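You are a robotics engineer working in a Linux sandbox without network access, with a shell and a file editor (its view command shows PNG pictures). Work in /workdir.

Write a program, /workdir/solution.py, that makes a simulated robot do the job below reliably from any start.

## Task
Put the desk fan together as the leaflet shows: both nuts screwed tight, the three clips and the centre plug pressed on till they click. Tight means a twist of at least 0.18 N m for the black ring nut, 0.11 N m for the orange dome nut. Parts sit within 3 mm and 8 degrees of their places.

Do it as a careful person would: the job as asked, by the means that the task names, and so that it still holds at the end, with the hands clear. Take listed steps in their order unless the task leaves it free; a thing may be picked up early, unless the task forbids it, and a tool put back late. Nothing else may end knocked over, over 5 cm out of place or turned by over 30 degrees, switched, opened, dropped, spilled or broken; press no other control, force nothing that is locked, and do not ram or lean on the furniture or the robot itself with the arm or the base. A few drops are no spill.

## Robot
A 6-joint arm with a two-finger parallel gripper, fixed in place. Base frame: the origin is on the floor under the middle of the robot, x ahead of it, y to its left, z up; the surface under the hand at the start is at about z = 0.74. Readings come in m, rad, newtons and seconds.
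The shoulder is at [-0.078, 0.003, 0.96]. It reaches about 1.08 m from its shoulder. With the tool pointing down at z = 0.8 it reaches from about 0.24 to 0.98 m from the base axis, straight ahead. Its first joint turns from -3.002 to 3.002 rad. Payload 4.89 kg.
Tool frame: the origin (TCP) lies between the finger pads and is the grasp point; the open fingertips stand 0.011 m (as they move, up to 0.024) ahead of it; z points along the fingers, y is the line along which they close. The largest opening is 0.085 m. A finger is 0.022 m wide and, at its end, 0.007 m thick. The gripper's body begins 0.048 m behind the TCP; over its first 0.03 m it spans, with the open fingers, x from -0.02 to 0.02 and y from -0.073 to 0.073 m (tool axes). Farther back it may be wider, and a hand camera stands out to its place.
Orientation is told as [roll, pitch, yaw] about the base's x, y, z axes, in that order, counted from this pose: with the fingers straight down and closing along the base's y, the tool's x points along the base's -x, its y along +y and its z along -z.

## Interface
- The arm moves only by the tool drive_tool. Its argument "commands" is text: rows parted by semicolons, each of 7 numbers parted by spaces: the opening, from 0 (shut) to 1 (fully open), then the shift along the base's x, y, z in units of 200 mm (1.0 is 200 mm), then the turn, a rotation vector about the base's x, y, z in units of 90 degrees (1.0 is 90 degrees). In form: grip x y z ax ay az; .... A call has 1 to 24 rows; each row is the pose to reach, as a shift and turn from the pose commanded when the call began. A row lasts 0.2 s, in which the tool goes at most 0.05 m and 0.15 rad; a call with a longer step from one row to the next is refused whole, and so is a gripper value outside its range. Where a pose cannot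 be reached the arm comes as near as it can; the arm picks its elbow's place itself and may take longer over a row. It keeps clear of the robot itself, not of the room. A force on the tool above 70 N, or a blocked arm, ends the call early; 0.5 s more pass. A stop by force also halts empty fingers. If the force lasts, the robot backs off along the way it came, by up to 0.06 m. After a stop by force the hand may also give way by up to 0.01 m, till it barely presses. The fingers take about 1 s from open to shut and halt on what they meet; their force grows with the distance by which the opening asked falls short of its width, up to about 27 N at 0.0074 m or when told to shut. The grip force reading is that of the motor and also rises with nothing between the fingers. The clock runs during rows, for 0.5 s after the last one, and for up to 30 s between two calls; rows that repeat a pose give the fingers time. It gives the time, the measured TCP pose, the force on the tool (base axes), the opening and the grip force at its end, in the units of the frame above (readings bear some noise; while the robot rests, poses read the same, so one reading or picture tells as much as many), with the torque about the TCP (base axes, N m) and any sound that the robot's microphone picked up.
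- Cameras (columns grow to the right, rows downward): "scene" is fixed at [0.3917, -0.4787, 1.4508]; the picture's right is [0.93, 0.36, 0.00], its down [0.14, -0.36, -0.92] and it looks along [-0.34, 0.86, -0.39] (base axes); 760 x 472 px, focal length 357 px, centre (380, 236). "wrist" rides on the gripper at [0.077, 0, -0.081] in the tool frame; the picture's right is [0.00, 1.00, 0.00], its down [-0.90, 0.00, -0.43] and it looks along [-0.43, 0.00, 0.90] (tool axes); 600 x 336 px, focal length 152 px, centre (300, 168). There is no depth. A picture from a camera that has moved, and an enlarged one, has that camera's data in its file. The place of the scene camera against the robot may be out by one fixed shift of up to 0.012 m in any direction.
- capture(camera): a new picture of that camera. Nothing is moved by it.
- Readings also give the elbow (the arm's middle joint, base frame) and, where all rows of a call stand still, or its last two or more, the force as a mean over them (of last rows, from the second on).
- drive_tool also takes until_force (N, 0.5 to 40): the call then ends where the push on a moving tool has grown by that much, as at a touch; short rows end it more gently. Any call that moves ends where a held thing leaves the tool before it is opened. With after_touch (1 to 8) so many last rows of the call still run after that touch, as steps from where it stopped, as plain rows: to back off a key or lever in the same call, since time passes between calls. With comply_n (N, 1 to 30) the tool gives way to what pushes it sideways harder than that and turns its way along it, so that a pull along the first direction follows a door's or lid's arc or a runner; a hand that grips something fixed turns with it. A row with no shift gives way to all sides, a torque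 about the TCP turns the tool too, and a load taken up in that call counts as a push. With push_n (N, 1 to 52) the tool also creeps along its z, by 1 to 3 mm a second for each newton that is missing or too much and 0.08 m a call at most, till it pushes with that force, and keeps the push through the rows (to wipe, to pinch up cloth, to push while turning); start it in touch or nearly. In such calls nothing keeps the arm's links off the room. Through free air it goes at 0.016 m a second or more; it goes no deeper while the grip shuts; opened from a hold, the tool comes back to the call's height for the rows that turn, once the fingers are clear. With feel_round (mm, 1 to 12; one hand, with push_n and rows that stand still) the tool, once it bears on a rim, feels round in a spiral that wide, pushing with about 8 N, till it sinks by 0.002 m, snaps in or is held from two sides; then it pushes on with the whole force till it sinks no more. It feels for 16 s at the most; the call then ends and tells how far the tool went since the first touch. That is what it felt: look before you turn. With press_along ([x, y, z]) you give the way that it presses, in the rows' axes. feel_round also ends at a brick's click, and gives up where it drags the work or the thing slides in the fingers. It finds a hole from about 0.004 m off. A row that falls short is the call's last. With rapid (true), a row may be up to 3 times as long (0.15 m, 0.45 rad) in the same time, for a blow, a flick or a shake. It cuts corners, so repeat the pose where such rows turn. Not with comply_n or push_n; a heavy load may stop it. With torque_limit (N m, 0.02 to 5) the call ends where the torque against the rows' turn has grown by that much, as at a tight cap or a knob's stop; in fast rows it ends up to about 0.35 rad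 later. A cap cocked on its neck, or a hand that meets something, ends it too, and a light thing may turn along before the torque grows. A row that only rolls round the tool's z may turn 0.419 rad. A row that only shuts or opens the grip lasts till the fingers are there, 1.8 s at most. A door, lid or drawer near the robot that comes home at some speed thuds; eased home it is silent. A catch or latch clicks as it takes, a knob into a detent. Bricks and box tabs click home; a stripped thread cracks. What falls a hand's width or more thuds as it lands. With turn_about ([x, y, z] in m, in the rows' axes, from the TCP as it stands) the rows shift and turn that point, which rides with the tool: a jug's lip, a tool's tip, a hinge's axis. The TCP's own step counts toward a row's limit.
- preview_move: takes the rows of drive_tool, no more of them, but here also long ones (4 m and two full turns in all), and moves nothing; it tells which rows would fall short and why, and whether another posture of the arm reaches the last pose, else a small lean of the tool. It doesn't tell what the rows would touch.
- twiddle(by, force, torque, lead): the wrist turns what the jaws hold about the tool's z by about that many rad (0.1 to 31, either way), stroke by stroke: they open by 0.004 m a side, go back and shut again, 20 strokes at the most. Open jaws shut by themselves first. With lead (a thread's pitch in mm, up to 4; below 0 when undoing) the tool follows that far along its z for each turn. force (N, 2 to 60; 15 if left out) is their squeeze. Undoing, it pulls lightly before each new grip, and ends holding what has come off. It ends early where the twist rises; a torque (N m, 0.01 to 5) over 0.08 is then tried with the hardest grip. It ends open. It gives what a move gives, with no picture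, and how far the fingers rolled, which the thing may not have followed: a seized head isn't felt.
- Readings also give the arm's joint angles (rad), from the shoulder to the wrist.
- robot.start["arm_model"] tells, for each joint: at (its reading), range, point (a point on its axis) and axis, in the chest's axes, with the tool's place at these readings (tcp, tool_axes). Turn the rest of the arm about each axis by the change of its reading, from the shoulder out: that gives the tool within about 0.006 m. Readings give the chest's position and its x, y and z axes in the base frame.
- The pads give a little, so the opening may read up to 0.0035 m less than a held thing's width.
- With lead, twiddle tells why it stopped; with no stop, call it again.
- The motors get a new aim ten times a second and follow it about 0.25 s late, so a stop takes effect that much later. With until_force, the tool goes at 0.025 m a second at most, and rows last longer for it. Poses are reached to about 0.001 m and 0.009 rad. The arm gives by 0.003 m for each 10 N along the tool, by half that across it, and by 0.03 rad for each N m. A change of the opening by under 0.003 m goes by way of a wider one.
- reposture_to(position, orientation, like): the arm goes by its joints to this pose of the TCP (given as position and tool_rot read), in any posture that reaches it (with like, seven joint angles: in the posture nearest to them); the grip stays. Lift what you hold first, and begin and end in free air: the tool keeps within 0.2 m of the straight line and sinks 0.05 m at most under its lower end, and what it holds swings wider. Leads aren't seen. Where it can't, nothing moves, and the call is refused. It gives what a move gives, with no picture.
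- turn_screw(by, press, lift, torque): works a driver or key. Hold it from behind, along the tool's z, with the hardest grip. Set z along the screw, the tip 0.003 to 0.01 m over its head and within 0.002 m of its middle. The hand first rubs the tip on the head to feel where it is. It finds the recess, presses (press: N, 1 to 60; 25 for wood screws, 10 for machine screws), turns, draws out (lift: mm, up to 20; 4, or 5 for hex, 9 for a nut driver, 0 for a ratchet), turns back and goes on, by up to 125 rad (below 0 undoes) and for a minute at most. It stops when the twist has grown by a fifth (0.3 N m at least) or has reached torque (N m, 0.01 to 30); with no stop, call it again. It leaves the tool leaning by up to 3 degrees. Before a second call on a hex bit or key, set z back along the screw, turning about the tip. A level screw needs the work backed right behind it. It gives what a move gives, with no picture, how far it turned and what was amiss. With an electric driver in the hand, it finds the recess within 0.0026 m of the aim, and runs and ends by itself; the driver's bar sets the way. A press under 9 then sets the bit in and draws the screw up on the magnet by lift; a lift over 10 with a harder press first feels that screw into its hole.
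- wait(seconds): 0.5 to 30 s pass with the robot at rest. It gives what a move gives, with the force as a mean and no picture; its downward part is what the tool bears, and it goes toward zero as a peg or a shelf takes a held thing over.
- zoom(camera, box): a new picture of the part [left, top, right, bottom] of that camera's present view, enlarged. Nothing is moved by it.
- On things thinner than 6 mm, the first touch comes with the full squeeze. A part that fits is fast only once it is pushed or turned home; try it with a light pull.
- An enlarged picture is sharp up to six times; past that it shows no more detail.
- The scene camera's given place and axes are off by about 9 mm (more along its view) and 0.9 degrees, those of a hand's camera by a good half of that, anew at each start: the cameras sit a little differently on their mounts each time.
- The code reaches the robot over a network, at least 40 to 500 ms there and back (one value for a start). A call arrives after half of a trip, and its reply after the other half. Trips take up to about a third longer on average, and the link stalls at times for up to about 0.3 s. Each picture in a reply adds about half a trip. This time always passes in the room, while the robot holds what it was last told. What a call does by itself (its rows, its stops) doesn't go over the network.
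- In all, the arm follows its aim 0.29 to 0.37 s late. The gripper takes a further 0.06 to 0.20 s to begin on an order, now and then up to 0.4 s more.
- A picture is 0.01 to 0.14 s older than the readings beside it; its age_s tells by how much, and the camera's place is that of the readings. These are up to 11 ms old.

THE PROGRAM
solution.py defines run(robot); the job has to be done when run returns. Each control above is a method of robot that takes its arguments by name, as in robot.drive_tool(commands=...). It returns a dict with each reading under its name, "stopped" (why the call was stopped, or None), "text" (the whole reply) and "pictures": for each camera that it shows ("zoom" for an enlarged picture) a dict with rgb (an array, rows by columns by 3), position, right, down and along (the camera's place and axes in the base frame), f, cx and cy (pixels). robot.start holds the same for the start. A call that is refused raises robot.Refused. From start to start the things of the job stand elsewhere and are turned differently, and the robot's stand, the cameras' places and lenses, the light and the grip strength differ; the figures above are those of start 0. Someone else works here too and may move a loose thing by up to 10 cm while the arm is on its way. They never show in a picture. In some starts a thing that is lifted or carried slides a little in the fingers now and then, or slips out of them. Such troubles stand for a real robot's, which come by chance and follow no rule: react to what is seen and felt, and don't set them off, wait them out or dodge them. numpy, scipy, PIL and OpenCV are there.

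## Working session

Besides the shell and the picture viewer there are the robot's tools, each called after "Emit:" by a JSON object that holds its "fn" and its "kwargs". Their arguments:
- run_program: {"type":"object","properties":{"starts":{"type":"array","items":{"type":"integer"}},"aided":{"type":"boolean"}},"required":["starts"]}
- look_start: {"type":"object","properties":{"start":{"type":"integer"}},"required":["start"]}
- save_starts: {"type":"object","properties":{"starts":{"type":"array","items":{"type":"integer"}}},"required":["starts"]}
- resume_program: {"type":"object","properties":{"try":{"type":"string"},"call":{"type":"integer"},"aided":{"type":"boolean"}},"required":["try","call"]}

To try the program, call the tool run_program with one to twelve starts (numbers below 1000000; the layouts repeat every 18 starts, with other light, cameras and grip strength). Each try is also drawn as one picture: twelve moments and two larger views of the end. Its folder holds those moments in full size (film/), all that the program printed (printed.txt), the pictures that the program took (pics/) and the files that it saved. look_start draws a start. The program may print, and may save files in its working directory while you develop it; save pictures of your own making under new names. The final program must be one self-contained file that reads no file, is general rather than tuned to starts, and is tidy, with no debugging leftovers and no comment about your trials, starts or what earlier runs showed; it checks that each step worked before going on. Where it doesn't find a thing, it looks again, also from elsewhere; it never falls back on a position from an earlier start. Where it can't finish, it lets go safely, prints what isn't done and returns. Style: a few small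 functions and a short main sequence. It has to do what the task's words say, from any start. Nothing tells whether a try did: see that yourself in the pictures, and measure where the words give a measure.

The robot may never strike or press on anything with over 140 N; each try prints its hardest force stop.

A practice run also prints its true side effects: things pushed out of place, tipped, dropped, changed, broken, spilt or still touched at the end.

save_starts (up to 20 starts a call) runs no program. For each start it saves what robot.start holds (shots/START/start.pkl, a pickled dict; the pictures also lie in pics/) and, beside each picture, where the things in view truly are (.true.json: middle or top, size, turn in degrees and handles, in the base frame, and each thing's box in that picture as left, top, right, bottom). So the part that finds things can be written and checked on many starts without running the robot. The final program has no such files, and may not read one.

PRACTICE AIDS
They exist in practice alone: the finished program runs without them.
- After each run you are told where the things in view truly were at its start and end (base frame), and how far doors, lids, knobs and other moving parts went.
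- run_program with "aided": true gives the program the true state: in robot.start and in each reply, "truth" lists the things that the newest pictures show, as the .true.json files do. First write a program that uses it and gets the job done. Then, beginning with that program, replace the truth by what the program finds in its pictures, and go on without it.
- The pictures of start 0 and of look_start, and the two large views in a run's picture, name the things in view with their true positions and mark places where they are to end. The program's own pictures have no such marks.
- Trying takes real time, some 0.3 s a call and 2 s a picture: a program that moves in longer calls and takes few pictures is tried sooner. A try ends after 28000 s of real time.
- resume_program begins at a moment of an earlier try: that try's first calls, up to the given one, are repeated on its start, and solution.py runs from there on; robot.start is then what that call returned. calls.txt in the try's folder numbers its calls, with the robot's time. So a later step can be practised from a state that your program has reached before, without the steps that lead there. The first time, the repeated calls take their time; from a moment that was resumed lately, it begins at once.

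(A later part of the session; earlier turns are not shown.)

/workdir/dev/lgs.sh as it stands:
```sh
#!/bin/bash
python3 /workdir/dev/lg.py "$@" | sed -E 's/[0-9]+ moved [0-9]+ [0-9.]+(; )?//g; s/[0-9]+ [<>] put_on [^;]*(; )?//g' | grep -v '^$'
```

```bash
cd /workdir; head -c 29000 dev/p4_job.py
```

```text
# ---------------------------------------------------------------- getting about and looking


def carried(arm):
    """The balls that outline the hand and what it holds."""
    balls = gripper_balls(max(arm.width, 0.085 * arm.opening))
    return np.r_[balls, outline_balls(arm.held, arm.grip)] if arm.held else balls


def travel(arm, bench, goal):
    """Goes to the goal over all that may be in the way. A part is kept low, so that it cannot fall far."""
    blocks, balls = bench.anywhere(0 if arm.held else 0.045), carried(arm)
    step = 0.03 if arm.held else 0.045
    route = [arm.pose] + path([arm.pose, goal], step)

    def raised(tool, level):
        return drawn_in(tool.shifted((level - tool.p[2]) * Z))

    def is_clear(tool):
        return min(room(blocks, [tool], balls), arm_room(blocks, [tool])) > 0.01

    needs = []
    for tool in route:
        needs.append(min(arm.pose.p[2], goal.p[2]) if arm.held else tool.p[2])
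        while needs[-1] < bench.board.p[2] + 0.3 and not is_clear(raised(tool, needs[-1])):
            needs[-1] += 0.008
    levels = [min(max(needs[:i + 2]), max(needs[max(i - 1, 0):])) for i in range(len(route))]
    arm.move(*map(raised, route, levels), goal, step=step)


def viewpoint(arm, bench, point, distance, other=None, facing=Z):
    """Brings the open hand to where its camera sees a point well, from another side than the other view did."""
    blocks, here, options = bench.fixed() + bench.floor(), coordinates(arm.pose), []
    covering = [block for block in bench.fixed() if gap([block], point) > 0.02]
    for yaw in rad(np.arange(0, 360, 20)):
        for lean in [0 * Z] + [tilt * heading(way) for tilt in (0.3, 0.6) for way in rad(np.arange(0, 360, 45))]:
            tool = drawn_in(hand(point, yaw, lean) @ upright(-distance * Z))
            cost = (1 + 3 * between(facing, Z)) * between(-tool.axis, facing) + 0.15 * abs(coordinates(tool)[5] - here[5])
            if other:
                cost += 4 * crowding(between(unit(tool.at(CAMERA.p) - point), unit(other.camera.p - point)), 0.7)
            if abs(posture(tool)[1]) < 2.8:
                options.append((cost + 20 * np.linalg.norm(tool.local(point) - distance * Z), tool))

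    def penalty(tool):
        nearest = min(room(blocks, [tool], gripper_balls(0.085)), arm_room(blocks, [tool]))
        return 5 * crowding(nearest, 0.015) + 0.5 * hidden(covering, tool.at(CAMERA.p), point + 0.012 * SIDES).sum()

    arm.set_opening(0.085)
    travel(arm, bench, cheapest(options, penalty))


def look_at(arm, name, point, margin=0.012):
    return arm.look(point, 2.4 * SHAPES[name].radius + margin)


def sight_motor(arm, centre, reach):
    """Where a wide picture shows the motor's face, each place with the direction of the fan's foot."""
    view, grid = arm.look(), grid_about(centre, reach)
    ways = rad(np.arange(0, 360, 2))
    for spot in [spot for spot in find_spots(view, "motor", grid, view.shows(grid))[0] if spot.strength > 0.5][:3]:
        rays = spot.p - 0.01 * Z + np.arange(0.052, 0.11, 0.003)[:, None, None] * heading(ways)
        teal = (view.sample(view.map("teal", 0.6), view.project(rays)) * view.shows(rays)).mean(0)
        yield upright(spot.p, ways[sum(np.roll(teal, k) for k in range(-6, 7)).argmax()])


def find_fan(arm):
    """Looks over the table for the motor, each sighting from two sides for fear of glare; returns its rough pose."""
    ways = bearing(arm.pose.p - SHOULDER) + np.array([0, 0.6, -0.6, 0, 1.2, 0, -1.2])
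    for position in SHOULDER + 0.45 * heading(np.clip(ways, -1.4, 2.2)) + 0.16 * Z:
        arm.move(hand(position, azimuth(position)))
        for beyond, sighting in product((0, 0.14), sight_motor(arm, np.r_[position[:2], TABLE_TOP - TABLE], 0.6)):
            facing = azimuth(sighting.p)
            arm.move(drawn_in(hand(sighting.p + 0.24 * Z + beyond * heading(facing), facing)))
            for guess in sight_motor(arm, sighting.p, 0.2):
                found = fit([arm.look(guess.p, 0.2)], SHAPES["motor"], [guess], spread_of(10, (1, 1, 5)), 0.008)
                if found.score > 0.4:
                    return upright(found.pose.p, found.pose.yaw)
    raise Failure("the fan's body was not found")


# For each picture of the motor: the hand's turn, its lean to the side, and the motor's place in the tool frame.
CALIBRATION = [(0, 0, (0, 0, 0.3)), (-1.5, -0.6, (0, 0, 0.1)), (-1.5, 0.6, (0.1, 0, 0.06)), (0, 0.6, (0.05, -0.13, 0.1)),
               (0, -0.6, (0.05, 0.13, 0.1)), (1.5, -0.6, (0, 0, 0.1)), (1.5, 0, (0, 0, 0.1))]


def calibrate(arm, motor):
    """Sees the motor from all sides, to learn both its pose and how the camera sits on the hand."""
    views, facing = [], azimuth(motor.p)
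    for turn, lean, offset in CALIBRATION:
        tool = hand(motor.p, facing + turn, lean * heading(facing)) @ upright(-np.array(offset))
        travel(arm, Bench(motor), drawn_in(tool))
        views.append(arm.look(motor.p, 0.14))
    poses = [fit([view], SHAPES["motor"], [motor], spread_of(8, (1, 1, 3)), 0.008).pose for view in views]
    change, scale = np.zeros(12), np.r_[[0.01] * 3, [0.02] * 3, [0.02] * 3, 0.003, 0.003, 0.1]

    def apply(change):
        for view in views:
            view.remount(change[:6])
        return motor.turned(rot(change[9:]), motor.p).shifted(change[6:9])

    def errors(change):
        pose = apply(change)
        return np.concatenate([misses(e, pose) * e.strength for e in edges if e] + [change / scale])

    for _ in range(4):
        edges = [find_edges(view, SHAPES[name], pose, 0) for view, pose in zip(views, poses) for name in ("motor", "boss")]
        change = least_squares(errors, change, loss="cauchy", f_scale=0.7, x_scale=scale).x
        poses = [apply(change)] * len(views)
    if np.median([score(view, SHAPES["boss"], poses[0]) for view in views]) < 0.4:
        raise Failure("the camera could not be set up on the motor")
    arm.mount = change[:6]
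    return upright(poses[0].p, poses[0].yaw)


# Places over the board and turns of the hand from which the bench is looked over; the second set peers under the fan.
SURVEYS = [[(-0.03, 0.29, 0), (-0.06, 0, 0), (0.15, -0.08, 90), (-0.03, -0.29, 0)],
           [(0.08, -0.42, 90), (-0.13, -0.22, 0), (-0.13, 0.22, 0), (0.08, 0.42, -90), (0.12, 0.1, -90), (0, -0.15, 90)]]
ROUND_THE_FAN = [(0, 0.25, 0), (0.12, 0.14, -90), (-0.14, 0.1, 0), (-0.14, -0.1, 0), (0.12, -0.14, 90), (0, -0.25, 0)]


def survey(arm, bench, stations):
    """Takes wide pictures from high over the board and notes what they show."""
    views = []
    arm.set_opening(0.085)
    for x, y, turn in stations:
        travel(arm, bench, drawn_in(hand(bench.board.at(np.array([x, y, 0.2])), bench.board.yaw + rad(turn))))
        views.append(arm.look())
        bench.update(views[-1])
    return views


def tippings(*tilts):
    """Rotations that tip a part: for each (degrees, count), by that much toward so many sides."""
    return [rot(rad(tilt) * heading(2 * np.pi * k / count)) for tilt, count in tilts for k in range(count)]


def rolls(name, step=0.2):
    """The turns of a part about its axis that make it look different."""
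    symmetry = SHAPES[name].symmetry
    return [upright(0 * Z, turn) for turn in (np.arange(0, 2 * np.pi / symmetry, step) if symmetry else [0])]


def attitudes(name, point):
    """Guesses for a part that lies on the surface at a point: upright, tipped, on its side or overturned."""
    tilts = [(0, 1)] + [(180, 1)] * (name != "back guard") + [(33, 6), (90, 8), (150, 4)] * (name not in HUBS)
    poses = [Pose(point - turn @ SHAPES[name].middle, turn) @ roll for turn in tippings(*tilts) for roll in rolls(name)]
    return [pose.shifted((point[2] - outline_balls(name, pose)[:, 2].min()) * Z) for pose in poses]


def fluted_end_up(views, pose):
    """The pose of the ring nut, overturned if its wavy outline shows at the end that was taken for its underside."""
    shape, waves = SHAPES["ring nut"], np.zeros(2, complex)
    for edges in filter(None, (find_edges(view, shape, pose, 0) for view in views)):
        x, y, z = edges.points.T
        wave = np.clip(misses(edges, pose) / edges.grain, -5, 5) * edges.strength * np.exp(1j * FLUTES * np.arctan2(y, x))
        waves += [wave[end & (np.hypot(x, y) > 0.02)].sum() for end in (z < 0.002, z > 0.012)]
    overturned = pose @ Pose(shape.height * Z, DOWN)
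    return pose if abs(waves[1]) > abs(waves[0]) else refine(views, shape, overturned, spread_of(2, 3), (0, 0))


def identify(views, name, hint):
    """The best fit of a part that lies as hinted, or in whatever way on the surface at the hint's origin."""
    shape, free, resting = SHAPES[name], spread_of(10, 15), spread_of((10, 10, 0.02), (0.05, 0.05, 15))
    reach = min(0.004 + 0.2 * shape.radius, 0.014)
    rough = fit(views, shape, [hint] + attitudes(name, hint.p), free, reach).pose
    rough = fit(views, shape, [rough.shifted(0.7 * reach * way) for way in (0 * Z, Z, -Z, *SIDES)], free, reach).pose
    middle = rough.at(shape.middle)
    guesses = attitudes(name, np.r_[middle[:2], hint.p[2]])
    again = [rough @ roll for roll in rolls(name)] + [pose.shifted(middle - pose.at(shape.middle)) for pose in guesses]
    rivals = fit(views, shape, again, free, reach / 2), fit(views, shape, guesses, resting, reach / 2)
    found = fit(views, shape, [rival.pose for rival in rivals], free, 0)
    return Fit(found.score, fluted_end_up(views, found.pose)) if name == "ring nut" else found


def go_near(arm, bench, name, pose, other=None):
    """Goes to where a part that lies in this pose is seen well; returns its middle."""
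    middle, facing = pose.at(SHAPES[name].middle), pose.axis * np.copysign(1, pose.axis[2])
    viewpoint(arm, bench, middle, 0.075 + 0.45 * SHAPES[name].radius, other, facing)
    return middle


def seen_on_bench(arm, bench, name):
    """Goes to the likeliest spots of a part; yields its rough pose there if a near picture bears the spot out."""
    tried = []
    for _ in range(6):
        spots = [s.p for s in bench.spots[name] if all(np.linalg.norm(s.p - p) > 0.015 for p in tried)]
        if not spots or len(tried) > 1:
            return
        go_near(arm, bench, name, upright(bench.ground(spots[0])))
        bench.update(arm.look())
        near = [s.p for s in bench.spots[name] if np.linalg.norm(s.p - spots[0]) < 0.012 + 0.4 * SHAPES[name].radius]
        if near:
            tried.append(near[0])
            yield upright(bench.ground(near[0]))
            bench.update(arm.look())


def seen_by_hub(arm, bench, name):
    """Looks at the fan from all round; yields the poses in which a large part may lie or lean on it."""
    views = survey(arm, bench, ROUND_THE_FAN)
    turns = tippings((0, 1), (15, 6), (30, 12), (45, 17), (60, 20), (150, 12), (165, 6), (180, 1))
    for hub in find_hubs(views, name, bench.fan.p):
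        guesses = [Pose(hub - HUBS[name][1 + int(turn[2, 2] > 0)] * MM * turn[:, 2], turn) @ roll
                   for turn in turns for roll in rolls(name, 0.32 if name == "rotor" else np.pi)]
        nearest = sorted(views, key=lambda view: np.linalg.norm(view.camera.p - hub))[:3]
        yield fit(nearest, SHAPES[name], guesses, spread_of(5, 10), 0.01).pose


def seen_by_colour(arm, bench, name):
    """Looks down on the fan; yields the rough poses in which a small part may lie on it."""
    shape = SHAPES[name]
    viewpoint(arm, bench, bench.fan.p + bench.top() * Z, 0.09)
    view, grid = arm.look(), bench.deck(grid_about(bench.fan.p, 0.17)) + shape.middle
    spots = bench.distinct(name, find_spots(view, name, grid, view.shows(grid))[0], [])
    yield from [upright(s.p - shape.middle) for s in spots if s.p[2] > bench.fan.p[2] and s.strength > 0.5][:2]


def seen_on_fan(arm, bench, name):
    """Yields poses for a part that has fallen on the fan, last that of its own place."""
    yield from (seen_by_hub if name in HUBS else seen_by_colour)(arm, bench, name)
    if name != "front guard":  # Its hub would have shown.
        yield bench.places(name)[0].shifted(0.003 * Z)


def sightings(arm, bench, name, astray):
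    """Yields rough poses for a part, searching more and more widely; the fan comes first if it went astray there."""
    if astray:
        yield from seen_on_fan(arm, bench, name)
    yield from seen_on_bench(arm, bench, name)
    for stations in 2 * SURVEYS:
        survey(arm, bench, stations)
        yield from seen_on_bench(arm, bench, name)
        if stations is SURVEYS[0]:
            yield from seen_on_fan(arm, bench, name)


def locate(arm, bench, name, astray=False):
    """Finds a part; returns its pose and two close pictures of it."""
    for hint in sightings(arm, bench, name, astray):
        views = [look_at(arm, name, go_near(arm, bench, name, hint), 0.03)]
        views.append(look_at(arm, name, go_near(arm, bench, name, hint, views[0]), 0.03))
        found = identify(views, name, hint)
        middle = found.pose.at(SHAPES[name].middle)
        lowest = bench.board.p[2] + TABLE + min(SHAPES[name].height / 2, SHAPES[name].radius) - 0.004
        if found.score > 0.42 and middle[2] > lowest and all(view.shows(middle, 40) for view in views):
            bench.expect(name, middle)
            return levelled(name, found.pose), views
        bench.forget(name, hint.p)
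    raise Failure(f"the {name} was not found")


def levelled(name, pose):
    """A small part that seems to lean just a little stands upright."""
    if SHAPES[name].symmetry or between(pose.axis, Z) > rad(5):
        return pose
    return pose.turned(swing(pose.axis, Z), pose.at(SHAPES[name].middle))


# ---------------------------------------------------------------- taking and setting down

# How far the hand may lean with its camera up and with its camera down, and how far the fingertips reach past a waist.
CAMERA_UP, CAMERA_DOWN, BITE = rad(62), rad(30), 4 * MM


def skew(grip):
    """How far a held part's top leans toward the camera."""
    return np.arctan2(grip.axis[0], -grip.axis[2])


def fit_to_mount(name, angle):
    return abs(angle) < (0.2 if name == "clip" else 0.45)


def rim_grasps(part):
    """Grasps on a guard's rim, between its tabs; on an overturned guard they lean so as to turn it over."""
    height, leans = (PARTS["back guard"].waist, (0, 0.2, -0.2)) if part.axis[2] > 0 else (6 * MM, [np.pi - CAMERA_DOWN])
    for way, side, lean in product(rad([45, 75, 165, 195, 285, 315]), (1, -1), leans):
        place = part @ upright(0.0839 * heading(way) + height * Z, way + side * np.pi / 2)
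        yield 3 * abs(lean), place @ Pose(0 * Z, rot(lean * Y) @ DOWN) @ upright((BITE - fingertip(RIM)) * Z)


def hub_grasps(part):
    """Grasps on the short end of an overturned rotor's hub, where the blades leave room, leaning so as to turn it over."""
    for way in rad(np.arange(6, 360, 72)):
        place = part @ upright(0 * Z, way) @ Pose(0 * Z, rot((np.pi - CAMERA_DOWN) * Y) @ DOWN)
        yield 0, place @ upright([-3 * MM, 0, 4.5 * MM - fingertip(PARTS["rotor"].width)])


def waist_grasps(name, part):
    """Grasps across a round part. One that leans far from its axis means setting it down and taking it anew."""
    spec, level = PARTS[name], unit(np.cross(Z, part.axis + 1e-6 * X))
    part = Pose(part.at(spec.waist * Z), np.array([np.cross(level, part.axis), level, part.axis]).T)
    for lean in rad([0, 8, -8, 16, -16, 24, -24, 35, 48, 60, 70, 78, 90, -90, 105, -105, 120, 135, 152, 165, 180]):
        direct = fit_to_mount(name, lean)
        cost = 2 * abs(lean) if direct else 2.5 + 4 * max(lean - CAMERA_UP - 0.3, 0) + 6 * (lean < -CAMERA_DOWN)
        liked = 3 if name == "clip" or not direct else 0
        for roll in rad(np.arange(0, 360, 10)):
            place = part @ Pose(0 * Z, rot(roll * Z) @ rot(lean * Y) @ DOWN)
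            slant, uneven = between(-place.axis, Z), abs(place.R[2, 1])
            if slant < CAMERA_UP + 0.05 and uneven < 0.4:
                for aside in (liked, 6.5, -3.5, -6.5):
                    for bite, extra in ((BITE, 0), (1.5 * MM, 0.7)):
                        yield (cost + slant ** 2 + uneven + extra + 0.15 * abs(aside - liked),
                               place @ upright([aside * MM, 0, bite - fingertip(spec.width)]))


def before(grasp):
    """Where the hand waits before a grasp."""
    return grasp @ upright(-(0.028 + 0.06 * between(-grasp.axis, Z) ** 2) * Z)


def plan_grasp(bench, name, part, failed):
    """The best grasp that has room and is unlike those that failed, the opening to go in with, and the part's width."""
    blocks, overturned = bench.fixed() + bench.loose(name, part.p), name in HUBS and part.axis[2] < 0
    if name == "back guard" or name == "front guard" and overturned:
        grasps, width = rim_grasps(part), RIM
    else:
        grasps, width = hub_grasps(part) if overturned else waist_grasps(name, part), PARTS[name].width
    options = [(cost + 0.15 * abs(posture(tool)[1]) + extra, (tool, width + play, width)) for cost, tool in grasps
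               if reachable(tool) for play, extra in ((0.012, 0), (0.007, 0.3))]

    def penalty(option):
        tool, balls = option[0], np.r_[gripper_balls(option[1]), gripper_balls(width)[:16]]
        way_in = [drawn_in(before(tool).shifted(rise * Z)) for rise in (0, 0.04, 0.08)]
        likeness = [np.linalg.norm(rotvec(tool.R @ old.R.T)) for old in failed if np.linalg.norm(old.p - tool.p) < 0.03]
        return (6 * crowding(room(blocks, [tool], balls), 0.009) + 3 * crowding(room(bench.floor(), [tool], balls), 0.003)
                + 6 * crowding(room(blocks, way_in, balls), 0.006) + sum(3 * crowding(angle, 0.8) for angle in likeness)
                + 6 * crowding(arm_room(blocks + bench.floor(), [tool] + way_in), 0.02))

    return cheapest(options, penalty)


def is_holding(arm):
    return arm.width > 0.3 * arm.span


def check_grip(arm, fresh=False):
    """Measures how the part sits in the fingers now; tells whether it is still there.

    One picture tells little of a small part's distance, so it counts as unmoved unless the picture says otherwise.
    """
    name, shape = arm.held, SHAPES[arm.held]
    if abs(arm.width - arm.span) > min(0.005, 0.7 * arm.span):
        return False
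    view = look_at(arm, name, (arm.pose @ arm.grip).at(shape.middle), 0.022)
    guess, axes = view.tool @ arm.grip, view.tool.R
    if arm.span > RIM:
        guess = guess.shifted(-arm.grip.at(PARTS[name].waist * Z)[1] * axes[:, 1])
    slides = [guess.shifted(axes @ [x, 0, z] * MM) for x in (0, -5, 5) for z in (0, -5, 5)]
    if shape.symmetry:
        slides += [guess.turned(rot(turn * Z), view.tool.p) for turn in (-0.1, 0.1)]
        found = fit([view], shape, slides, spread_of(8, 8), 0.006)
    else:
        swivel = 10 if shape.radius > shape.height else 0.3
        found = fit([view], shape, slides, spread_of((5, 0.2, 5), (0.5, swivel, 1), axes), 0.003)
        steady = fit([view], shape, [guess], spread_of((0.3 if fresh else 0.03, 0.2, 0.01), (0.5, 0.15, 1), axes), 0.001)
        found = steady if steady.score > min(0.5, 0.8 * found.score) else found
    if found.score > 0.3:
        arm.grip = view.tool.inverse() @ found.pose
    return found.score > 0.3


def let_go(arm, retreat=0.026):
    """Opens a little and draws back."""
    arm.held = None
    arm.fingers(arm.span + 0.012)
    arm.move(drawn_in((arm.pose @ upright(-retreat * Z)).shifted(0.012 * Z)), step=0.015)


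def pick(arm, bench, name, part, views, failed):
    """Takes a part that was found in these pictures; tells whether it is in the fingers."""
    shape, waist = SHAPES[name], PARTS[name].waist * Z
    grasp, opening, arm.span = plan_grasp(bench, name, part, failed)
    arm.set_opening(opening)
    travel(arm, bench, drawn_in(before(grasp)))
    found = fit(views + [look_at(arm, name, part.at(shape.middle))], shape, [part], spread_of(2, 3), 0.002)
    if found.score < 0.25:
        return False
    grasp = grasp.shifted(found.pose.at(waist) - part.at(waist))
    if not arm.probe(grasp, 3, 3 * MM):
        arm.settle(grasp, fingertip(opening) * Z[None], 1.1 * MM)
    arm.held, arm.grip = name, arm.pose.inverse() @ levelled(name, found.pose)
    if np.linalg.norm(arm.pose.p - grasp.p) < 0.003:
        arm.fingers(0)
        arm.grip = arm.pose.inverse() @ levelled(name, found.pose)
        height = bench.fan.local(part.p)[2]
        rise = max(0.004, bench.top() + 0.004 - height) if height > -0.03 else 0.004  # Off the fan it goes straight up.
        if check_grip(arm, fresh=True) and not arm.probe(arm.pose.shifted(rise * Z), 3):
            bench.forget(name, part.at(shape.middle))
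            arm.move(drawn_in(before(arm.pose)), step=0.01)
            return True
    failed.append(grasp)
    arm.held = None
    arm.fingers(opening)
    arm.move(drawn_in(before(grasp)), step=0.015)
    return False


def free_spots(arm, bench):
    """Places on the board or table for the held part, with costs; the way there should lead over no guard."""
    radius, blocks = SHAPES[arm.held].radius, bench.fixed() + bench.loose(None, arm.pose.p)
    grid = bench.ground(bench.board.at(np.array([(x, y, 0) for x in np.arange(-0.215, 0.15, 0.03)
                                                 for y in np.arange(-0.39, 0.4, 0.03)])))
    cost = 2 * np.linalg.norm(grid - arm.pose.p, axis=1) + 4 * crowding(gap(blocks, grid + 0.013 * Z), radius + 0.05)
    cost += 8 * crowding(np.abs(bench.board.local(grid)[:, 0] + 0.125), radius + 0.03)
    cost += 20 * crowding(bench.from_axis(grid), radius + 0.19)
    cost += 30 * np.maximum(np.abs(np.linalg.norm((grid - SHOULDER)[:, :2], axis=1) - 0.62) - 0.16, 0)
    for point in bench.likely("back guard"):
        cost += np.linalg.norm((np.linspace(arm.pose.p, grid, 12) - point)[..., :2], axis=2).min(0) < 0.1
    return [(cost[index], grid[index]) for index in np.argsort(cost)[:25]]


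def set_down(arm, bench):
    """Puts the held part on a free spot, as near upright as the hand can turn it; tells whether it got there."""
    name, angle = arm.held, skew(arm.grip)
    topples = name in HUBS and angle > 2  # Stood on its edge, it falls over toward the fingers as they draw back.
    lean = np.clip(angle - 0.2 * (angle > 0.8), -CAMERA_DOWN, CAMERA_UP + 0.35 * topples) if angle > -0.9 else 0
    retreat = 1.6 * SHAPES[name].radius if topples else 0.026
    blocks, load = bench.fixed() + bench.loose(None, arm.pose.p), outline_balls(name, arm.grip)[:, :3]
    options, here = [], coordinates(arm.pose)[5]
    for cost, spot in free_spots(arm, bench):
        for turn in rad(np.arange(-150, 151, 15)):
            tool = Pose(0 * Z, rot((azimuth(spot) + turn) * Z) @ rot(lean * Y) @ DOWN)
            tool = tool.shifted(spot - np.r_[tool.at(load).mean(0)[:2], tool.at(load)[:, 2].min()])
            if reachable(tool):
                sideways = min(abs(angle), 1) * abs(abs(turn) - np.pi / 2)
                options.append((cost + 0.05 * abs(coordinates(tool)[5] - here) + sideways, tool))

    def penalty(tool):
        tools = [tool, tool @ upright(-retreat * Z)]
        return (5 * crowding(room(blocks, tools, gripper_balls(arm.width + 0.012)), 0.03)
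                + 5 * crowding(arm_room(blocks + bench.floor(), tools), 0.04))

    goal = cheapest(options, penalty)
    travel(arm, bench, goal.shifted(0.015 * Z))
    arrived = is_holding(arm)
    if arrived:
        arm.probe(goal.shifted(-0.012 * Z), 2.5)
        bench.expect(name, (arm.pose @ arm.grip).at(SHAPES[name].middle))
    let_go(arm, retreat)
    return arrived


# ---------------------------------------------------------------- putting the parts on


def measure(arm, name, guess, spread, rises=(0,)):
    """Fits a part on the fan in a new picture."""
    view = look_at(arm, name, guess.at(SHAPES[name].middle), 0.02)
    return fit([view], SHAPES[name], [guess.shifted(rise * MM * Z) for rise in rises], spread, 0.004)


def line_up(arm, bench, name):
    """Measures where the fan stands now, on the thing that the next part is lined up on."""
    guide, other = PARTS[name].guide, None
    for _ in range(3):
        viewpoint(arm, bench, bench.fan.p + bench.top() * Z, 0.07, other)
        view = look_at(arm, guide, bench.fan.p + SHAPES[guide].middle + PARTS[guide].seat * Z, 0.02)
        known = dict(bench.built)[guide]
        guesses = [known @ roll for roll in rolls(guide)] if guide == "rotor" else [known]
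        found = fit([view], SHAPES[guide], guesses, spread_of((3, 3, 0.1), (0.1, 0.1, 3)), 0.004)
        if found.score > 0.4:
            turn = wrap(found.pose.yaw - bench.fan.yaw - np.pi, 2 * np.pi / 3) if "guard" in guide else 0
            bench.fan = upright(np.r_[found.pose.p[:2], bench.fan.p[2]], bench.fan.yaw + turn)
            return
        other = view
    raise Failure(f"the {guide} is not where it should be")


def best_place(arm, bench):
    """Of the ways that the held part may be turned on the fan, the one that suits the hand."""
    options = []
    for place in bench.places(arm.held):
        tool = place @ arm.grip.inverse()
        cost = 9 * (not reachable(tool)) + 0.1 * abs(posture(tool)[1])
        if arm.held == "clip":  # The pads stand out on one side of it, which must face away from the guard.
            cost += 3 * between(-np.sign(arm.grip.p[0]) * tool.R[:, 0], unit((place.p - bench.fan.p) * [1, 1, 0]))
        options.append((cost, place))
    blocks, balls = bench.body() + bench.backdrop(), gripper_balls(arm.width + 0.012)
    return cheapest(options, lambda place: crowding(room(blocks, [place @ arm.grip.inverse()], balls), 0.012))


def insert(arm, bench):
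    """Carries the held part to the fan and slips it on; tells whether it went on. A clip must also click."""
    name, clicks = arm.held, arm.clicks
    part, home = PARTS[name], best_place(arm, bench)
    points = 0.06 * SIDES * ("guard" in name)

    def tool_at(height):
        return home.shifted((height - part.seat) * Z) @ arm.grip.inverse()

    travel(arm, bench, tool_at(bench.top() + 0.012))
    for force in (4, 7, 10):
        if not check_grip(arm) or not fit_to_mount(name, skew(arm.grip)):
            return False
        arm.move(tool_at(part.entry + 0.003), step=0.015)
        arm.settle(tool_at(part.entry + 0.003), arm.grip.at(points), 0.5 * MM)
        arm.probe(tool_at(part.seat - 0.002), force, (2 if part.entry - part.rest > 0.01 else 1) * MM)
        if arm.clicks == clicks and not check_grip(arm):
            return False
        is_on = bench.fan.local((arm.pose @ arm.grip).p)[2] < part.rest + 1.2 * MM
        if is_on and name in CLICKING and arm.clicks == clicks:
            arm.probe(tool_at(part.seat - 0.008), 22, MM)
        if arm.clicks > clicks or is_on and name not in ("clip", *THREADS):
            return True
        touch = arm.pose
        if arm.probe(touch.shifted(0.005 * Z), 2.5, MM) and is_holding(arm):  # It bears a light pull, so it is on.
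            arm.move(touch, step=MM)
            return True
        arm.move(tool_at(part.entry + 0.008), step=0.01)
    return False


def take_hold(arm, bench, name, height, roll):
    """Sets the open fingers about a nut on its thread, the last joint at roll; returns the nut's height, if it is there."""
    part = PARTS[name]
    found = measure(arm, name, upright(bench.fan.p + height * Z), spread_of((1, 1, 3), 1), (0, -2))
    if found.score < 0.35 or bench.from_axis(found.pose.p) > 0.005:
        return None
    tool = hand(found.pose.p + (part.waist - BITE + fingertip(part.width)) * Z, azimuth(found.pose.p) - roll)
    arm.roll(roll - posture(arm.pose)[1])
    if np.linalg.norm(tool.p - arm.pose.p) > 0.004:
        arm.move(tool, step=0.01)
    arm.settle(tool, np.array([0.02 * Z, -0.02 * Z]), 0.8 * MM)
    return (found.pose.p - bench.fan.p)[2]


def screw(arm, bench, name):
    """Runs a nut down its thread in long strokes, then tightens it; tells whether the twist was reached."""
    part, (pitch, twist) = PARTS[name], THREADS[name]
    height, over = part.rest, bench.fan.p + (bench.top() + 0.03) * Z
    arm.set_opening(part.width + 0.009)
    if bench.from_axis(arm.pose.p) > 0.02:
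        travel(arm, bench, hand(over, azimuth(over)))
    arm.move(hand(np.r_[over[:2], arm.pose.p[2]], coordinates(arm.pose)[5]))
    for _ in range(16):
        if (height := take_hold(arm, bench, name, height, -2.7)) is None:
            return False
        arm.fingers(part.width - 0.0045)
        arm.roll(5.4, 0.86 * pitch + 0.4 * MM, torque_limit=0.07)
        is_down = arm.stopped and height < part.seat + 0.003
        if arm.stopped and not is_down:  # It binds too early: back to the thread's start.
            arm.roll(-2.7 - posture(arm.pose)[1], -0.5 * pitch)
        arm.fingers(part.width + 0.009)
        if is_down:
            break
    else:
        return False
    for _ in range(4):
        if take_hold(arm, bench, name, part.seat, np.clip(posture(arm.pose)[1], -1.5, 0.5)) is None:
            return False
        arm.note(arm.robot.twiddle(by=6.3, force=15, torque=twist, lead=pitch / MM))
        if 
```

```bash
cd /workdir; tail -c +29001 dev/p4_job.py; wc dev/p?_*.py
```

```text
"rose to the torque" in arm.text:
            return True
    return False


def press(arm, bench, name, home):
    """Pushes a clip or the plug home with the shut fingers."""
    outward = 0.003 * unit((home.p - bench.fan.p) * [1, 1, 0]) * (name == "clip")
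    top = home.p + outward + (SHAPES[name].height + fingertip(0)) * Z
    tool = hand(top, bearing(outward) + np.pi if name == "clip" else azimuth(top))
    tool = tool if reachable(tool) else tool @ upright(0 * Z, np.pi)
    arm.set_opening(0)
    travel(arm, bench, tool.shifted(0.016 * Z))
    arm.fingers(0)
    arm.probe(tool.shifted(-0.01 * Z), 25, MM)
    arm.move(tool.shifted(0.016 * Z))


def confirm(arm, bench, name):
    """Looks, from up to three sides, whether a part is home; if so it counts as built."""
    shape, home = SHAPES[name], bench.places(name)[0]
    guesses = [home @ roll for roll in rolls(name)] if name == "rotor" else [home]
    guesses += [guess.shifted(0.004 * Z) for guess in guesses]
    spread = spread_of((3, 3, 5), 6) if shape.symmetry else spread_of((0.7, 0.7, 4), 1)
    views = []
    for _ in range(3):
        viewpoint(arm, bench, home.at(shape.height * Z), 0.055, views[-1] if views else None)
        views.append(look_at(arm, name, home.at(shape.middle), 0.025))
        found = fit(views[-2:], shape, guesses, spread, 0.005)
        aside, above, turn = bench.offset(name, found.pose)
        if found.score > 0.4 and aside < 0.004 and abs(above) < 0.002 and turn < 0.1:
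            bench.built.append((name, upright(np.r_[found.pose.p[:2], home.p[2]], found.pose.yaw)))
            return True
    return False


def put_on(arm, bench, name, astray, anew, failed):
    """Finds a part and brings it to its place on the fan, unless it lies there and may stay; tells whether it is on."""
    part, views = locate(arm, bench, name, astray)
    aside, above, turn = bench.offset(name, part)
    if name == "dome nut" and aside < 0.08 and -PARTS[name].seat < above < -0.015:
        raise Failure("the dome nut lies under the rotor")
    if not anew and aside < 0.004 and abs(above) < PARTS[name].rest - PARTS[name].seat + 0.0015 and turn < 0.2:
        bench.forget(name, part.p)
        return True
    if not pick(arm, bench, name, part, views, failed):
        return False
    if fit_to_mount(name, skew(arm.grip)) and insert(arm, bench):
        let_go(arm)
        return True
    if is_holding(arm):
        set_down(arm, bench)
    arm.held = None
    return False


def mount(arm, bench, name):
    """One step of the leaflet, tried till it has worked."""
    failed, clicks = [], arm.clicks
    for attempt in range(12):
        astray = attempt > 0 and bench.from_axis(arm.pose.p) < 0.14 + SHAPES[name].radius
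        if bench.built and attempt % 3 == 0 and not astray:
            line_up(arm, bench, name)
        if not put_on(arm, bench, name, astray, attempt % 3 == 0, failed):
            continue
        if name in THREADS and not screw(arm, bench, name):
            continue
        if name in CLICKING and arm.clicks <= clicks:
            press(arm, bench, name, bench.places(name)[0])
        if confirm(arm, bench, name):
            return
    raise Failure(f"the {name} did not go on")


def put_aside(arm, bench, name, astray=False):
    """Takes a part from where it lies and sets it down on a free spot."""
    failed = []
    for _ in range(6):
        if pick(arm, bench, name, *locate(arm, bench, name, astray), failed):
            set_down(arm, bench)
            return
    raise Failure(f"the {name} could not be taken up")


def do_step(arm, bench, name):
    """Mounts a part. If the dome nut is lost, it may lie under the rotor, which then comes off again for it."""
    try:
        mount(arm, bench, name)
    except Failure:
        if name != "dome nut" or arm.held:
            raise
        bench.built.pop()
        for part in ("rotor", "dome nut"):
            put_aside(arm, bench, part, astray=True)
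        for part in ("rotor", "dome nut"):
            mount(arm, bench, part)


def in_the_way(bench):
    """The small parts that the guards would come to cover, or that lie in the back guard."""
    basket = bench.likely("back guard")
    return [(name, spot.p) for name in ("ring nut", "dome nut", "clip", "plug") for spot in bench.spots[name][:bench.wanted(name)]
            if spot.strength > 1 and (bench.from_axis(spot.p) < 0.118 + SHAPES[name].radius
                                      or any(np.linalg.norm((spot.p - p)[:2]) < 0.075 for p in basket))]


def clear_around_fan(arm, bench):
    """Moves the parts aside that are in the way."""
    failed = []
    for _ in range(8):
        if not in_the_way(bench):
            return
        name, point = in_the_way(bench)[0]
        bench.expect(name, point)
        if pick(arm, bench, name, *locate(arm, bench, name), failed) and not set_down(arm, bench):
            survey(arm, bench, SURVEYS[0])


def set_up(arm):
    """Finds the fan, the board and the loose parts."""
    bench = Bench(calibrate(arm, find_fan(arm)))
    views = survey(arm, bench, SURVEYS[0])
    bench.board = fit(views, SHAPES["board"], [bench.fan], spread_of((2, 2, 0.01), (0.01, 0.01, 2)), 0.015).pose
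    return bench


STEPS = ["back guard", "ring nut", "rotor", "dome nut", "front guard", "clip", "clip", "clip", "plug"]


def run(robot):
    arm, bench = Arm(robot), None
    try:
        bench = set_up(arm)
        clear_around_fan(arm, bench)
        for name in STEPS:
            do_step(arm, bench, name)
        if arm.clicks < 4:
            for name, pose in bench.built[-4:]:
                press(arm, bench, name, pose)
        print("The fan is put together.")
    except (Failure, robot.Refused) as trouble:
        print(f"Stopped: {trouble}. Not done: {', '.join(STEPS[len(bench.built) if bench else 0:])}.")
        if arm.held:
            set_down(arm, bench)
    arm.move(drawn_in(arm.pose.shifted(0.06 * Z)))
  357  2411 17808 dev/p1_vision.py
  132   804  6409 dev/p2_arm.py
  290  2063 14996 dev/p3_bench.py
  698  4495 34934 dev/p4_job.py
 1477  9773 74147 total
```

```bash
cd /workdir; dev/lgs.sh 022_start5 405 720 | cut -c1-200 | head -120
```

```text
409 < grip False w 0.0001 [0.7 0.2 27.4] skew -0.4; 409 < insert False; 409 > seen_by_colour dome nut; 548 > seen_by_colour dome nut; 620 ! z850.2 stops so far: 1, the hardest at 77 N / stopped in row
```

```bash
cd /workdir; cat dev/z_debug.py; cat dev/xdrop.py; ls runs/022_start5; tail -20 runs/022_start5/printed.txt | cut -c1-250
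```

```text
# ---------------------------------------------------------------- debugging (dev only)
import pickle, time, functools, traceback
np.set_printoptions(precision=1, suppress=True, linewidth=200)
DBG = dict(n=0, arm=None, log=open('log.txt', 'w', buffering=1), depth=0, t=0)
def show(pose): return f'p{(pose.p*1e3).round(1)} tilt{np.degrees(rotvec(swing(Z,pose.axis)))[:2].round(1)} yaw{np.degrees(pose.yaw):.1f}'
def showt(tool): c=coordinates(tool); return f'p{(c[:3]*1e3).round(1)} lean{np.degrees(c[3:5]).round(0)} yaw{np.degrees(c[5]):.0f}'
def log(*a): print(f"{DBG['t']:5.0f}", ' '*DBG['depth'], *a, file=DBG['log'])
def brief(x):
    if isinstance(x, Fit): return f'{x.score:.2f} {show(x.pose)}'
    if isinstance(x, Pose): return show(x)
    if isinstance(x, (tuple, list)): return '(' + ', '.join(b for b in map(brief, x) if b) + ')'
    if isinstance(x, np.ndarray): return str((x*1e3).round(0)) if x.size < 7 else ''
    if isinstance(x, (str, bool, int, float, np.bool_)): return str(x)[:20]
    return ''
def traced(name):
    f = globals()[name]
    def g(*a, **k):
        log('>', name, *[b for b in map(brief, a) if b and b != '()'][:2]); DBG['depth'] += 1
        try: r = f(*a, **k)
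        finally: DBG['depth'] -= 1
        if name == 'plan_grasp': log('<', name, showt(r[0]), r[1], 'skew %.0f' % np.degrees(skew(r[0].inverse() @ a[2])))
        elif name == 'check_grip': log('<', name, r, 'w', a[0].width, (a[0].grip.p*1e3), 'skew %.1f' % np.degrees(skew(a[0].grip)))
        elif brief(r): log('<', name, brief(r))
        return r
    globals()[name] = g
for _n in 'find_fan calibrate survey seen_by_hub seen_by_colour put_aside locate put_on plan_grasp check_grip let_go pick set_down line_up insert screw press confirm mount clear_around_fan'.split():
    if _n in globals(): traced(_n)
_fit = fit
def fit(views, shape, guesses, spread, reach):
    t = time.process_time(); r = _fit(views, shape, guesses, spread, reach)
    name = next(k for k, v in SHAPES.items() if v is shape)
    log('fit', name, [v.id for v in views], brief(r), np.array([score(v, shape, r.pose) for v in views])*100 if len(views) > 1 else '', '%.1fs' % (time.process_time()-t))
    with open('fits.pkl', 'ab') as f: pickle.dump((name, [v.id for v in views], [tuple(g) for g in guesses], spread, reach, r.score, tuple(r.pose)), f)
    return r
_look = Arm.look
def look(self, point=None, size=None):
    v = _look(self, point, size); DBG['n'] += 1; v.id = DBG['n']
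    d = np.linalg.norm(v.tool.at(.03*Z) - self.pose.at(.03*Z))
    if d > .001: log('moved', v.id, '%.1f' % (d*1e3))
    with open('views.pkl', 'ab') as f: pickle.dump((v.id, point is None, self.mount, 0, self.width, tuple(v.given), v.f), f)
    return v
Arm.look = look
_note = Arm.note
def note(self, reply):
    _note(self, reply); DBG['t'] = reply['t']; DBG['arm'] = self
    known = ('t:','position','tool_rot','wrist_force','torque:','gripper_width','grasp_force','joint','elbow','chest','mean force')
    extra = [l[:130] for l in self.text.split('\n') if l and not l.startswith(known)]
    if extra and reply['t'] > 0: log('!', showt(self.pose), 'w', self.width, ' / '.join(extra).replace('the force on the tool changed by as much as was asked; the commanded pose now lies on the row\'s line, as far alon', 'FORCE'))
Arm.note = note
_update = Bench.update
def update(self, view):
    _update(self, view); DBG['bench'] = self
    log('spots', view.id, *[f"{n[:5]}:" + ','.join('%.1f(%d %d)' % (s.strength, *(s.p[:2]*1e3)) for s in self.spots[n][:self.wanted(n)+(n=='dome nut')]) for n in PARTS if self.wanted(n)])
Bench.update = update
_run = run
def run(robot):
    try: (globals().get('test') or _run)(robot)
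    except Exception: log(traceback.format_exc()); print('CRASH', traceback.format_exc()[-600:])
    log('mount', DBG['arm'].mount*1e3)
import os, re
RNG = None
_rows = Arm.rows
def rows(self, poses, **o):
    d = DBG.get('drop')
    if d is not None and self.held and len(poses) > 3 and not o:
        ks = [k for k, p in enumerate(poses) if DBG['bench'].from_axis((p @ self.grip).p) < d]
        if ks:
            DBG['drop'] = None; k = ks[0]; log('DROP', self.held, 'at', (DBG['bench'].fan.local((poses[k] @ self.grip).p) * 1e3).round())
            _rows(self, poses[:k + 1]); self.set_opening(self.width + 0.014)
            _rows(self, [poses[min(k + 1, len(poses) - 1)]] * 2); self.fingers(0); self.stopped = 'left'; return
    _rows(self, poses, **o)
Arm.rows = rows
_insert = insert
def insert(arm, bench):
    todo = DBG['plan'].get(arm.held)
    if todo: DBG['drop'] = todo.pop(0) * 1e-3
    try: return _insert(arm, bench)
    finally: DBG['drop'] = None
_travel = travel
def travel(arm, bench, goal):
    if DBG['t'] > DBG.get('limit', 1e9) and not arm.held: DBG['limit'] = 1e9; raise RuntimeError('time')
    _travel(arm, bench, goal)
def overturn(arm, bench, name):
    log('DROP overturn', name)
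    part, views = locate(arm, bench, name)
    fake = part @ Pose(SHAPES[name].height * Z, DOWN)
    if name == 'front guard': fake = part @ Pose(0.01 * Z, np.diag([1., -1, -1]))
    grasp, opening, arm.span = plan_grasp(bench, name, fake, [])
    arm.set_opening(opening); travel(arm, bench, drawn_in(before(grasp))); arm.probe(grasp, 3, 3 * MM); arm.fingers(0)
    arm.held, arm.grip = name, arm.pose.inverse() @ fake; bench.forget(name, part.p)
    arm.move(before(grasp), step=.01); set_down(arm, bench)
def test(robot):
    arm = Arm(robot); bench = set_up(arm); DBG['limit'] = 1500
    layout = min(KEYS, key=lambda k: sum(np.linalg.norm(np.array(p) - q[:2]) for p, q in zip(KEYS[k], [bench.fan.p] + [(bench.spots[n] or [Spot(0, 0*Z)])[0].p for n in ('rotor', 'back guard', 'ring nut')])))
    plan = PLANS[layout]; log('PLAN', layout, plan); DBG['plan'] = {}
    clear_around_fan(arm, bench)
    for step in plan:
        name = NAMES[step[0]]
        if step[1:] == ('skip',): bench.built.append((name, bench.places(name)[0])); continue
        if step[1:2] == ('flip',):
            for _ in range(1 if name in HUBS else 2): overturn(arm, bench, name)
        else: DBG['plan'][name] = list(step[1:])
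        try: do_step(arm, bench, name)
        except Failure as e: log('FAILED', name, e); print('Stopped', e); return
    print('all done')
NAMES = dict(b='back guard', n='ring nut', r='rotor', d='dome nut', f='front guard', c='clip', p='plug')
KEYS = {0: [[0.25, 0.585], [-0.176, 0.542], [0.038, 0.662], [0.167, 0.483]], 1: [[0.555, 0.414], [0.23, 0.53], [0.47, 0.638], [0.322, 0.427]], 2: [[0.4, 0.535], [0.119, 0.378], [0.188, 0.612], [0.254, 0.368]], 3: [[0.626, 0.273], [0.28, 0.415], [0.53, 0.476], [0.518, 0.163]], 4: [[0.4, 0.585], [-0.001, 0.45], [0.188, 0.662], [0.305, 0.415]], 5: [[0.626, 0.343], [0.296, 0.449], [0.544, 0.53], [0.398, 0.66]], 6: [[0.3, 0.535], [-0.054, 0.494], [0.088, 0.612], [0.324, 0.398]], 7: [[0.35, 0.535], [-0.083, 0.541], [0.138, 0.612], [0.183, 0.366]], 8: [[0.3, 0.585], [-0.116, 0.494], [0.088, 0.662], [0.072, 0.486]], 9: [[0.45, 0.535], [0.023, 0.426], [0.238, 0.612], [0.245, 0.44]], 10: [[0.4, 0.585], [0.046, 0.544], [0.188, 0.662], [0.504, 0.427]], 11: [[0.3, 0.535], [-0.054, 0.494], [0.088, 0.612], [0.308, 0.423]], 12: [[0.45, 0.535], [0.096, 0.494], [0.238, 0.612], [0.385, 0.43]], 13: [[0.35, 0.535], [0.183, 0.374], [0.138, 0.612], [-0.026, 0.394]], 14: [[0.585, -0.2], [0.535, 0.243], [0.657, 0.013], [0.486, -0.318]], 15: [[0.626, -0.414], [0.92, -0.075], [0.83, -0.318], [0.501, -0.372]], 16: [[0.35, 0.585], [-0.082, 0.592], [0.138, 0.662], [0.214, 0.496]], 17: [[0.35, 0.535], [-0.062, 0.416], [0.138, 0.612], [-0.024, 0.532]]}
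calls.txt
film
film.png
fits.pkl
log.txt
pics
printed.txt
solution.py
views.pkl
all done
```

```bash
cd /workdir; awk '$1>=560 && $1<=720' runs/022_start5/log.txt | grep -v " fit " | cut -c1-220 | head -60; echo; awk '$1>=430 && $1<=600' runs/022_start16/log.txt | grep -v " fit " | cut -c1-220 | head -70
```

```text
  564     > survey ((0.08, -0.42, 90), (-0.13, -0.22, 0), (-0.13, 0.22, 0), (0.08, 0.42, -90), (0.12, 0.1, -90), (0, -0.15, 90))
  575      spots 88 dome :1.2(589 322),0.8(718 489) front:1.5(808 248) clip:2.1(430 273),1.7(745 -23),1.5(937 -8) plug:2.2(636 122)
  580      spots 89 dome :1.2(589 322),0.8(560 394) front:1.5(808 248) clip:1.8(430 274),1.4(938 -8),1.3(748 -23) plug:2.1(638 124)
  585      spots 90 dome :1.2(589 322),0.8(560 394) front:1.5(808 248) clip:1.7(432 271),1.4(938 -8),1.3(748 -23) plug:2.2(642 119)
  590      spots 91 dome :1.2(589 322),0.8(560 394) front:1.5(808 248) clip:1.7(432 271),1.4(938 -8),1.3(748 -23) plug:2.2(642 119)
  594      spots 92 dome :1.2(589 322),0.9(695 274) front:1.5(808 248) clip:2.0(430 272),1.4(938 -8),1.3(748 -23) plug:2.2(642 119)
  602      spots 93 dome :2.8(603 324),1.1(698 397) front:1.5(808 248) clip:2.0(748 -22),2.0(430 272),1.4(938 -8) plug:2.2(635 122)
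  602     < survey ()
  613     spots 94 dome :2.8(603 324),1.1(698 397) front:1.5(808 248) clip:2.0(748 -22),2.0(430 272),1.4(938 -8) plug:2.2(635 122)
  620     ! p[569.8 309.9 850.2] lean[ -5. -36.] yaw18 w 0.0851 stops so far: 1, the hardest at 77 N / stopped in row 8: the force on the tool passed its limit at 77 N (the readings are from after the stop); the commande
  630     ! p[561.6 364.1 851.3] lean[-25. -24.] yaw-40 w 0.087 stops so far: 2, the hardest at 78 N / stopped in row 18: the force on the tool passed its limit at 78 N (the readings are from after the stop); the command
  630     spots 97 dome :1.1(698 397),0.8(718 489) front:1.5(808 248) clip:2.0(748 -22),2.0(430 272),1.4(938 -8) plug:2.2(635 122)
  645     ! p[700.9 395.4 840.5] lean[0. 0.] yaw40 w 0.0849 stops so far: 2, the hardest at 78 N
  645     spots 98 dome :1.1(698 397),0.8(718 489) front:1.5(808 248) clip:2.0(748 -22),2.0(430 272),1.4(938 -8) plug:2.2(635 122)
  651     ! p[697.7 397.5 841.6] lean[ 0. -0.] yaw40 w 0.0849 stops so far: 2, the hardest at 78 N
  660     ! p[697.6 442.5 827.4] lean[-34.   0.] yaw100 w 0.0849 stops so far: 2, the hardest at 78 N
  660     spots 101 dome :0.8(733 486),0.8(640 364) front:1.5(800 261) clip:2.0(748 -22),2.0(430 272),1.4(938 -8) plug:2.2(635 122)
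  660     > survey ((-0.03, 0.29, 0), (-0.06, 0, 0), (0.15, -0.08, 90), (-0.03, -0.29, 0))
  668      ! p[ 400.2  526.  1014.2] lean[-0. -0.] yaw45 w 0.0849 stops so far: 2, the hardest at 78 N
  668      spots 102 dome :0.8(720 487),0.8(640 364) front:1.5(800 261) clip:2.0(748 -22),2.0(430 270),1.4(938 -8) plug:2.2(635 122)
  672      ! p[ 583.4  300.5 1014.1] lean[0. 0.] yaw45 w 0.0849 stops so far: 2, the hardest at 78 N
  672      spots 103 dome :0.8(720 487),0.8(640 364) front:1.5(800 261) clip:2.1(747 -22),1.8(429 272),1.4(938 -8) plug:2.2(639 120)
  677      ! p[ 789.4  389.2 1013.3] lean[0. 0.] yaw135 w 0.0849 stops so far: 2, the hardest at 78 N
  677      spots 104 dome :1.3(583 300),0.8(720 487) front:1.5(808 248) clip:2.1(747 -22),1.8(429 272),1.4(938 -8) plug:2.2(638 120)
  682      ! p[ 809.3  115.8 1014.4] lean[-0.  0.] yaw45 w 0.0849 stops so far: 2, the hardest at 78 N
  682      spots 105 dome :1.3(583 300),1.1(700 375) front:1.5(808 248) clip:2.0(430 273),1.8(747 -21),1.2(937 -6) plug:2.1(635 123)
  682     < survey ()
  690     ! p[551.6 268.6 827.4] lean[ 24. -24.] yaw40 w 0.0849 stops so far: 2, the hardest at 78 N
  690     spots 106 dome :1.3(583 300),1.1(700 375) front:1.5(808 248) clip:2.0(430 273),1.8(747 -21),1.2(937 -6) plug:2.1(635 123)
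  696     ! p[550.5 269.2 828.2] lean[ 24. -24.] yaw40 w 0.0849 stops so far: 2, the hardest at 78 N
  703     ! p[537.5 300.3 829.2] lean[ -0. -35.] yaw20 w 0.0849 stops so far: 2, the hardest at 78 N
  703     spots 109 dome :1.1(700 375),0.8(720 487) front:1.5(808 248) clip:2.0(430 273),1.8(747 -21),1.2(937 -6) plug:2.1(635 123)
  714     ! p[732.4 343.3 826.5] lean[24. 24.] yaw20 w 0.0849 stops so far: 2, the hardest at 78 N
  714     spots 110 dome :1.1(700 375),0.8(720 487) front:1.5(808 248) clip:2.0(430 273),1.8(747 -21),1.2(937 -6) plug:2.1(635 123)

  430      spots 72 dome :3.1(315 562),2.2(406 572) front:2.2(554 667) clip:2.2(415 422),2.2(597 450),1.8(747 555) plug:2.3(660 425)
  430     < survey ()
  439     spots 73 dome :3.1(315 562),2.2(406 572) front:2.2(554 667) clip:2.2(415 422),2.2(597 450),1.8(747 555) plug:2.3(660 425)
  445     ! p[281.7 531.  865.5] lean[ 24. -26.] yaw40 w 0.0848 stopped in row 3: the held thing left the tool; the commanded pose is now the measured one
  445     moved 74 1.5
  452     moved 76 1.2
  452     spots 76 dome :2.2(406 572),1.1(377 662) front:2.2(554 667) clip:2.2(415 422),2.2(597 450),1.8(747 555) plug:2.3(660 425)
  462     ! p[282.2 530.1 871.5] lean[ 24. -25.] yaw40 w 0.0845 stopped in row 4: the held thing left the tool; the commanded pose is now the measured one
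  462     moved 77 2.0
  462     spots 77 dome :2.2(406 572),1.1(377 662) front:2.2(554 667) clip:2.2(415 422),2.2(597 450),1.8(747 555) plug:2.3(660 425)
  481     spots 80 dome :1.1(377 662),0.6(505 755) front:2.2(554 667) clip:2.2(415 422),2.2(597 450),1.8(747 555) plug:2.3(660 425)
  481     > seen_by_colour dome nut
  518     > survey ((0.08, -0.42, 90), (-0.13, -0.22, 0), (-0.13, 0.22, 0), (0.08, 0.42, -90), (0.12, 0.1, -90), (0, -0.15, 90))
  526      spots 88 dome :1.1(377 662),0.6(505 755) front:2.2(554 667) clip:2.2(415 422),1.9(595 448),1.8(747 555) plug:2.2(657 423)
  531      spots 89 dome :3.6(319 603),1.1(377 662) front:2.2(554 667) clip:2.1(416 423),2.1(596 450),1.7(749 558) plug:2.3(661 425)
  535      spots 90 dome :3.6(319 603),1.1(377 662) front:2.2(554 667) clip:2.2(417 425),2.1(596 450),1.7(749 558) plug:2.3(661 425)
  539      spots 91 dome :3.6(319 603),1.1(377 662) front:2.2(554 667) clip:2.2(417 425),2.1(596 450),1.7(749 558) plug:2.3(661 425)
  543      spots 92 dome :3.6(319 603),1.1(377 662) front:2.2(554 667) clip:2.2(417 425),2.1(596 450),1.7(749 558) plug:2.3(661 425)
  551      spots 93 dome :3.6(319 603),2.8(319 534) front:1.3(569 674) clip:2.1(416 421),2.0(599 449),1.7(749 558) plug:2.2(659 424)
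  551     < survey ()
  564     ! p[273.3 602.7 866.2] lean[ -1. -34.] yaw-20 w 0.0854 stops so far: 1, the hardest at 70 N / stopped in row 11: the force on the tool passed its limit at 70 N (the readings are from after the stop); the comman
  564     spots 94 dome :3.6(319 603),2.8(319 534) front:1.3(569 674) clip:2.1(416 421),2.0(599 449),1.7(749 558) plug:2.2(659 424)
  570     ! p[274.5 601.8 867.1] lean[ -1. -34.] yaw-20 w 0.0854 stops so far: 2, the hardest at 70 N / stopped in row 7: the force on the tool passed its limit at 70 N (the readings are from after the stop); the command
  580     ! p[285.2 569.7 834.2] lean[ 24. -25.] yaw40 w 0.0865 stops so far: 2, the hardest at 70 N
  580     spots 97 dome :2.8(319 534),1.1(377 662) front:1.3(569 674) clip:2.1(416 421),2.0(599 449),1.7(749 558) plug:2.2(659 424)
  590     ! p[287.7 571.9 871.6] lean[ 24. -24.] yaw40 w 0.0847 stops so far: 2, the hardest at 70 N / stopped in row 3: the held thing left the tool; the commanded pose is now the measured one
  590     spots 98 dome :2.8(319 534),1.1(377 662) front:1.3(569 674) clip:2.1(416 421),2.0(599 449),1.7(749 558) plug:2.2(659 424)
  596     ! p[286.8 500.  827.2] lean[ 24. -24.] yaw60 w 0.0847 stops so far: 2, the hardest at 70 N
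```

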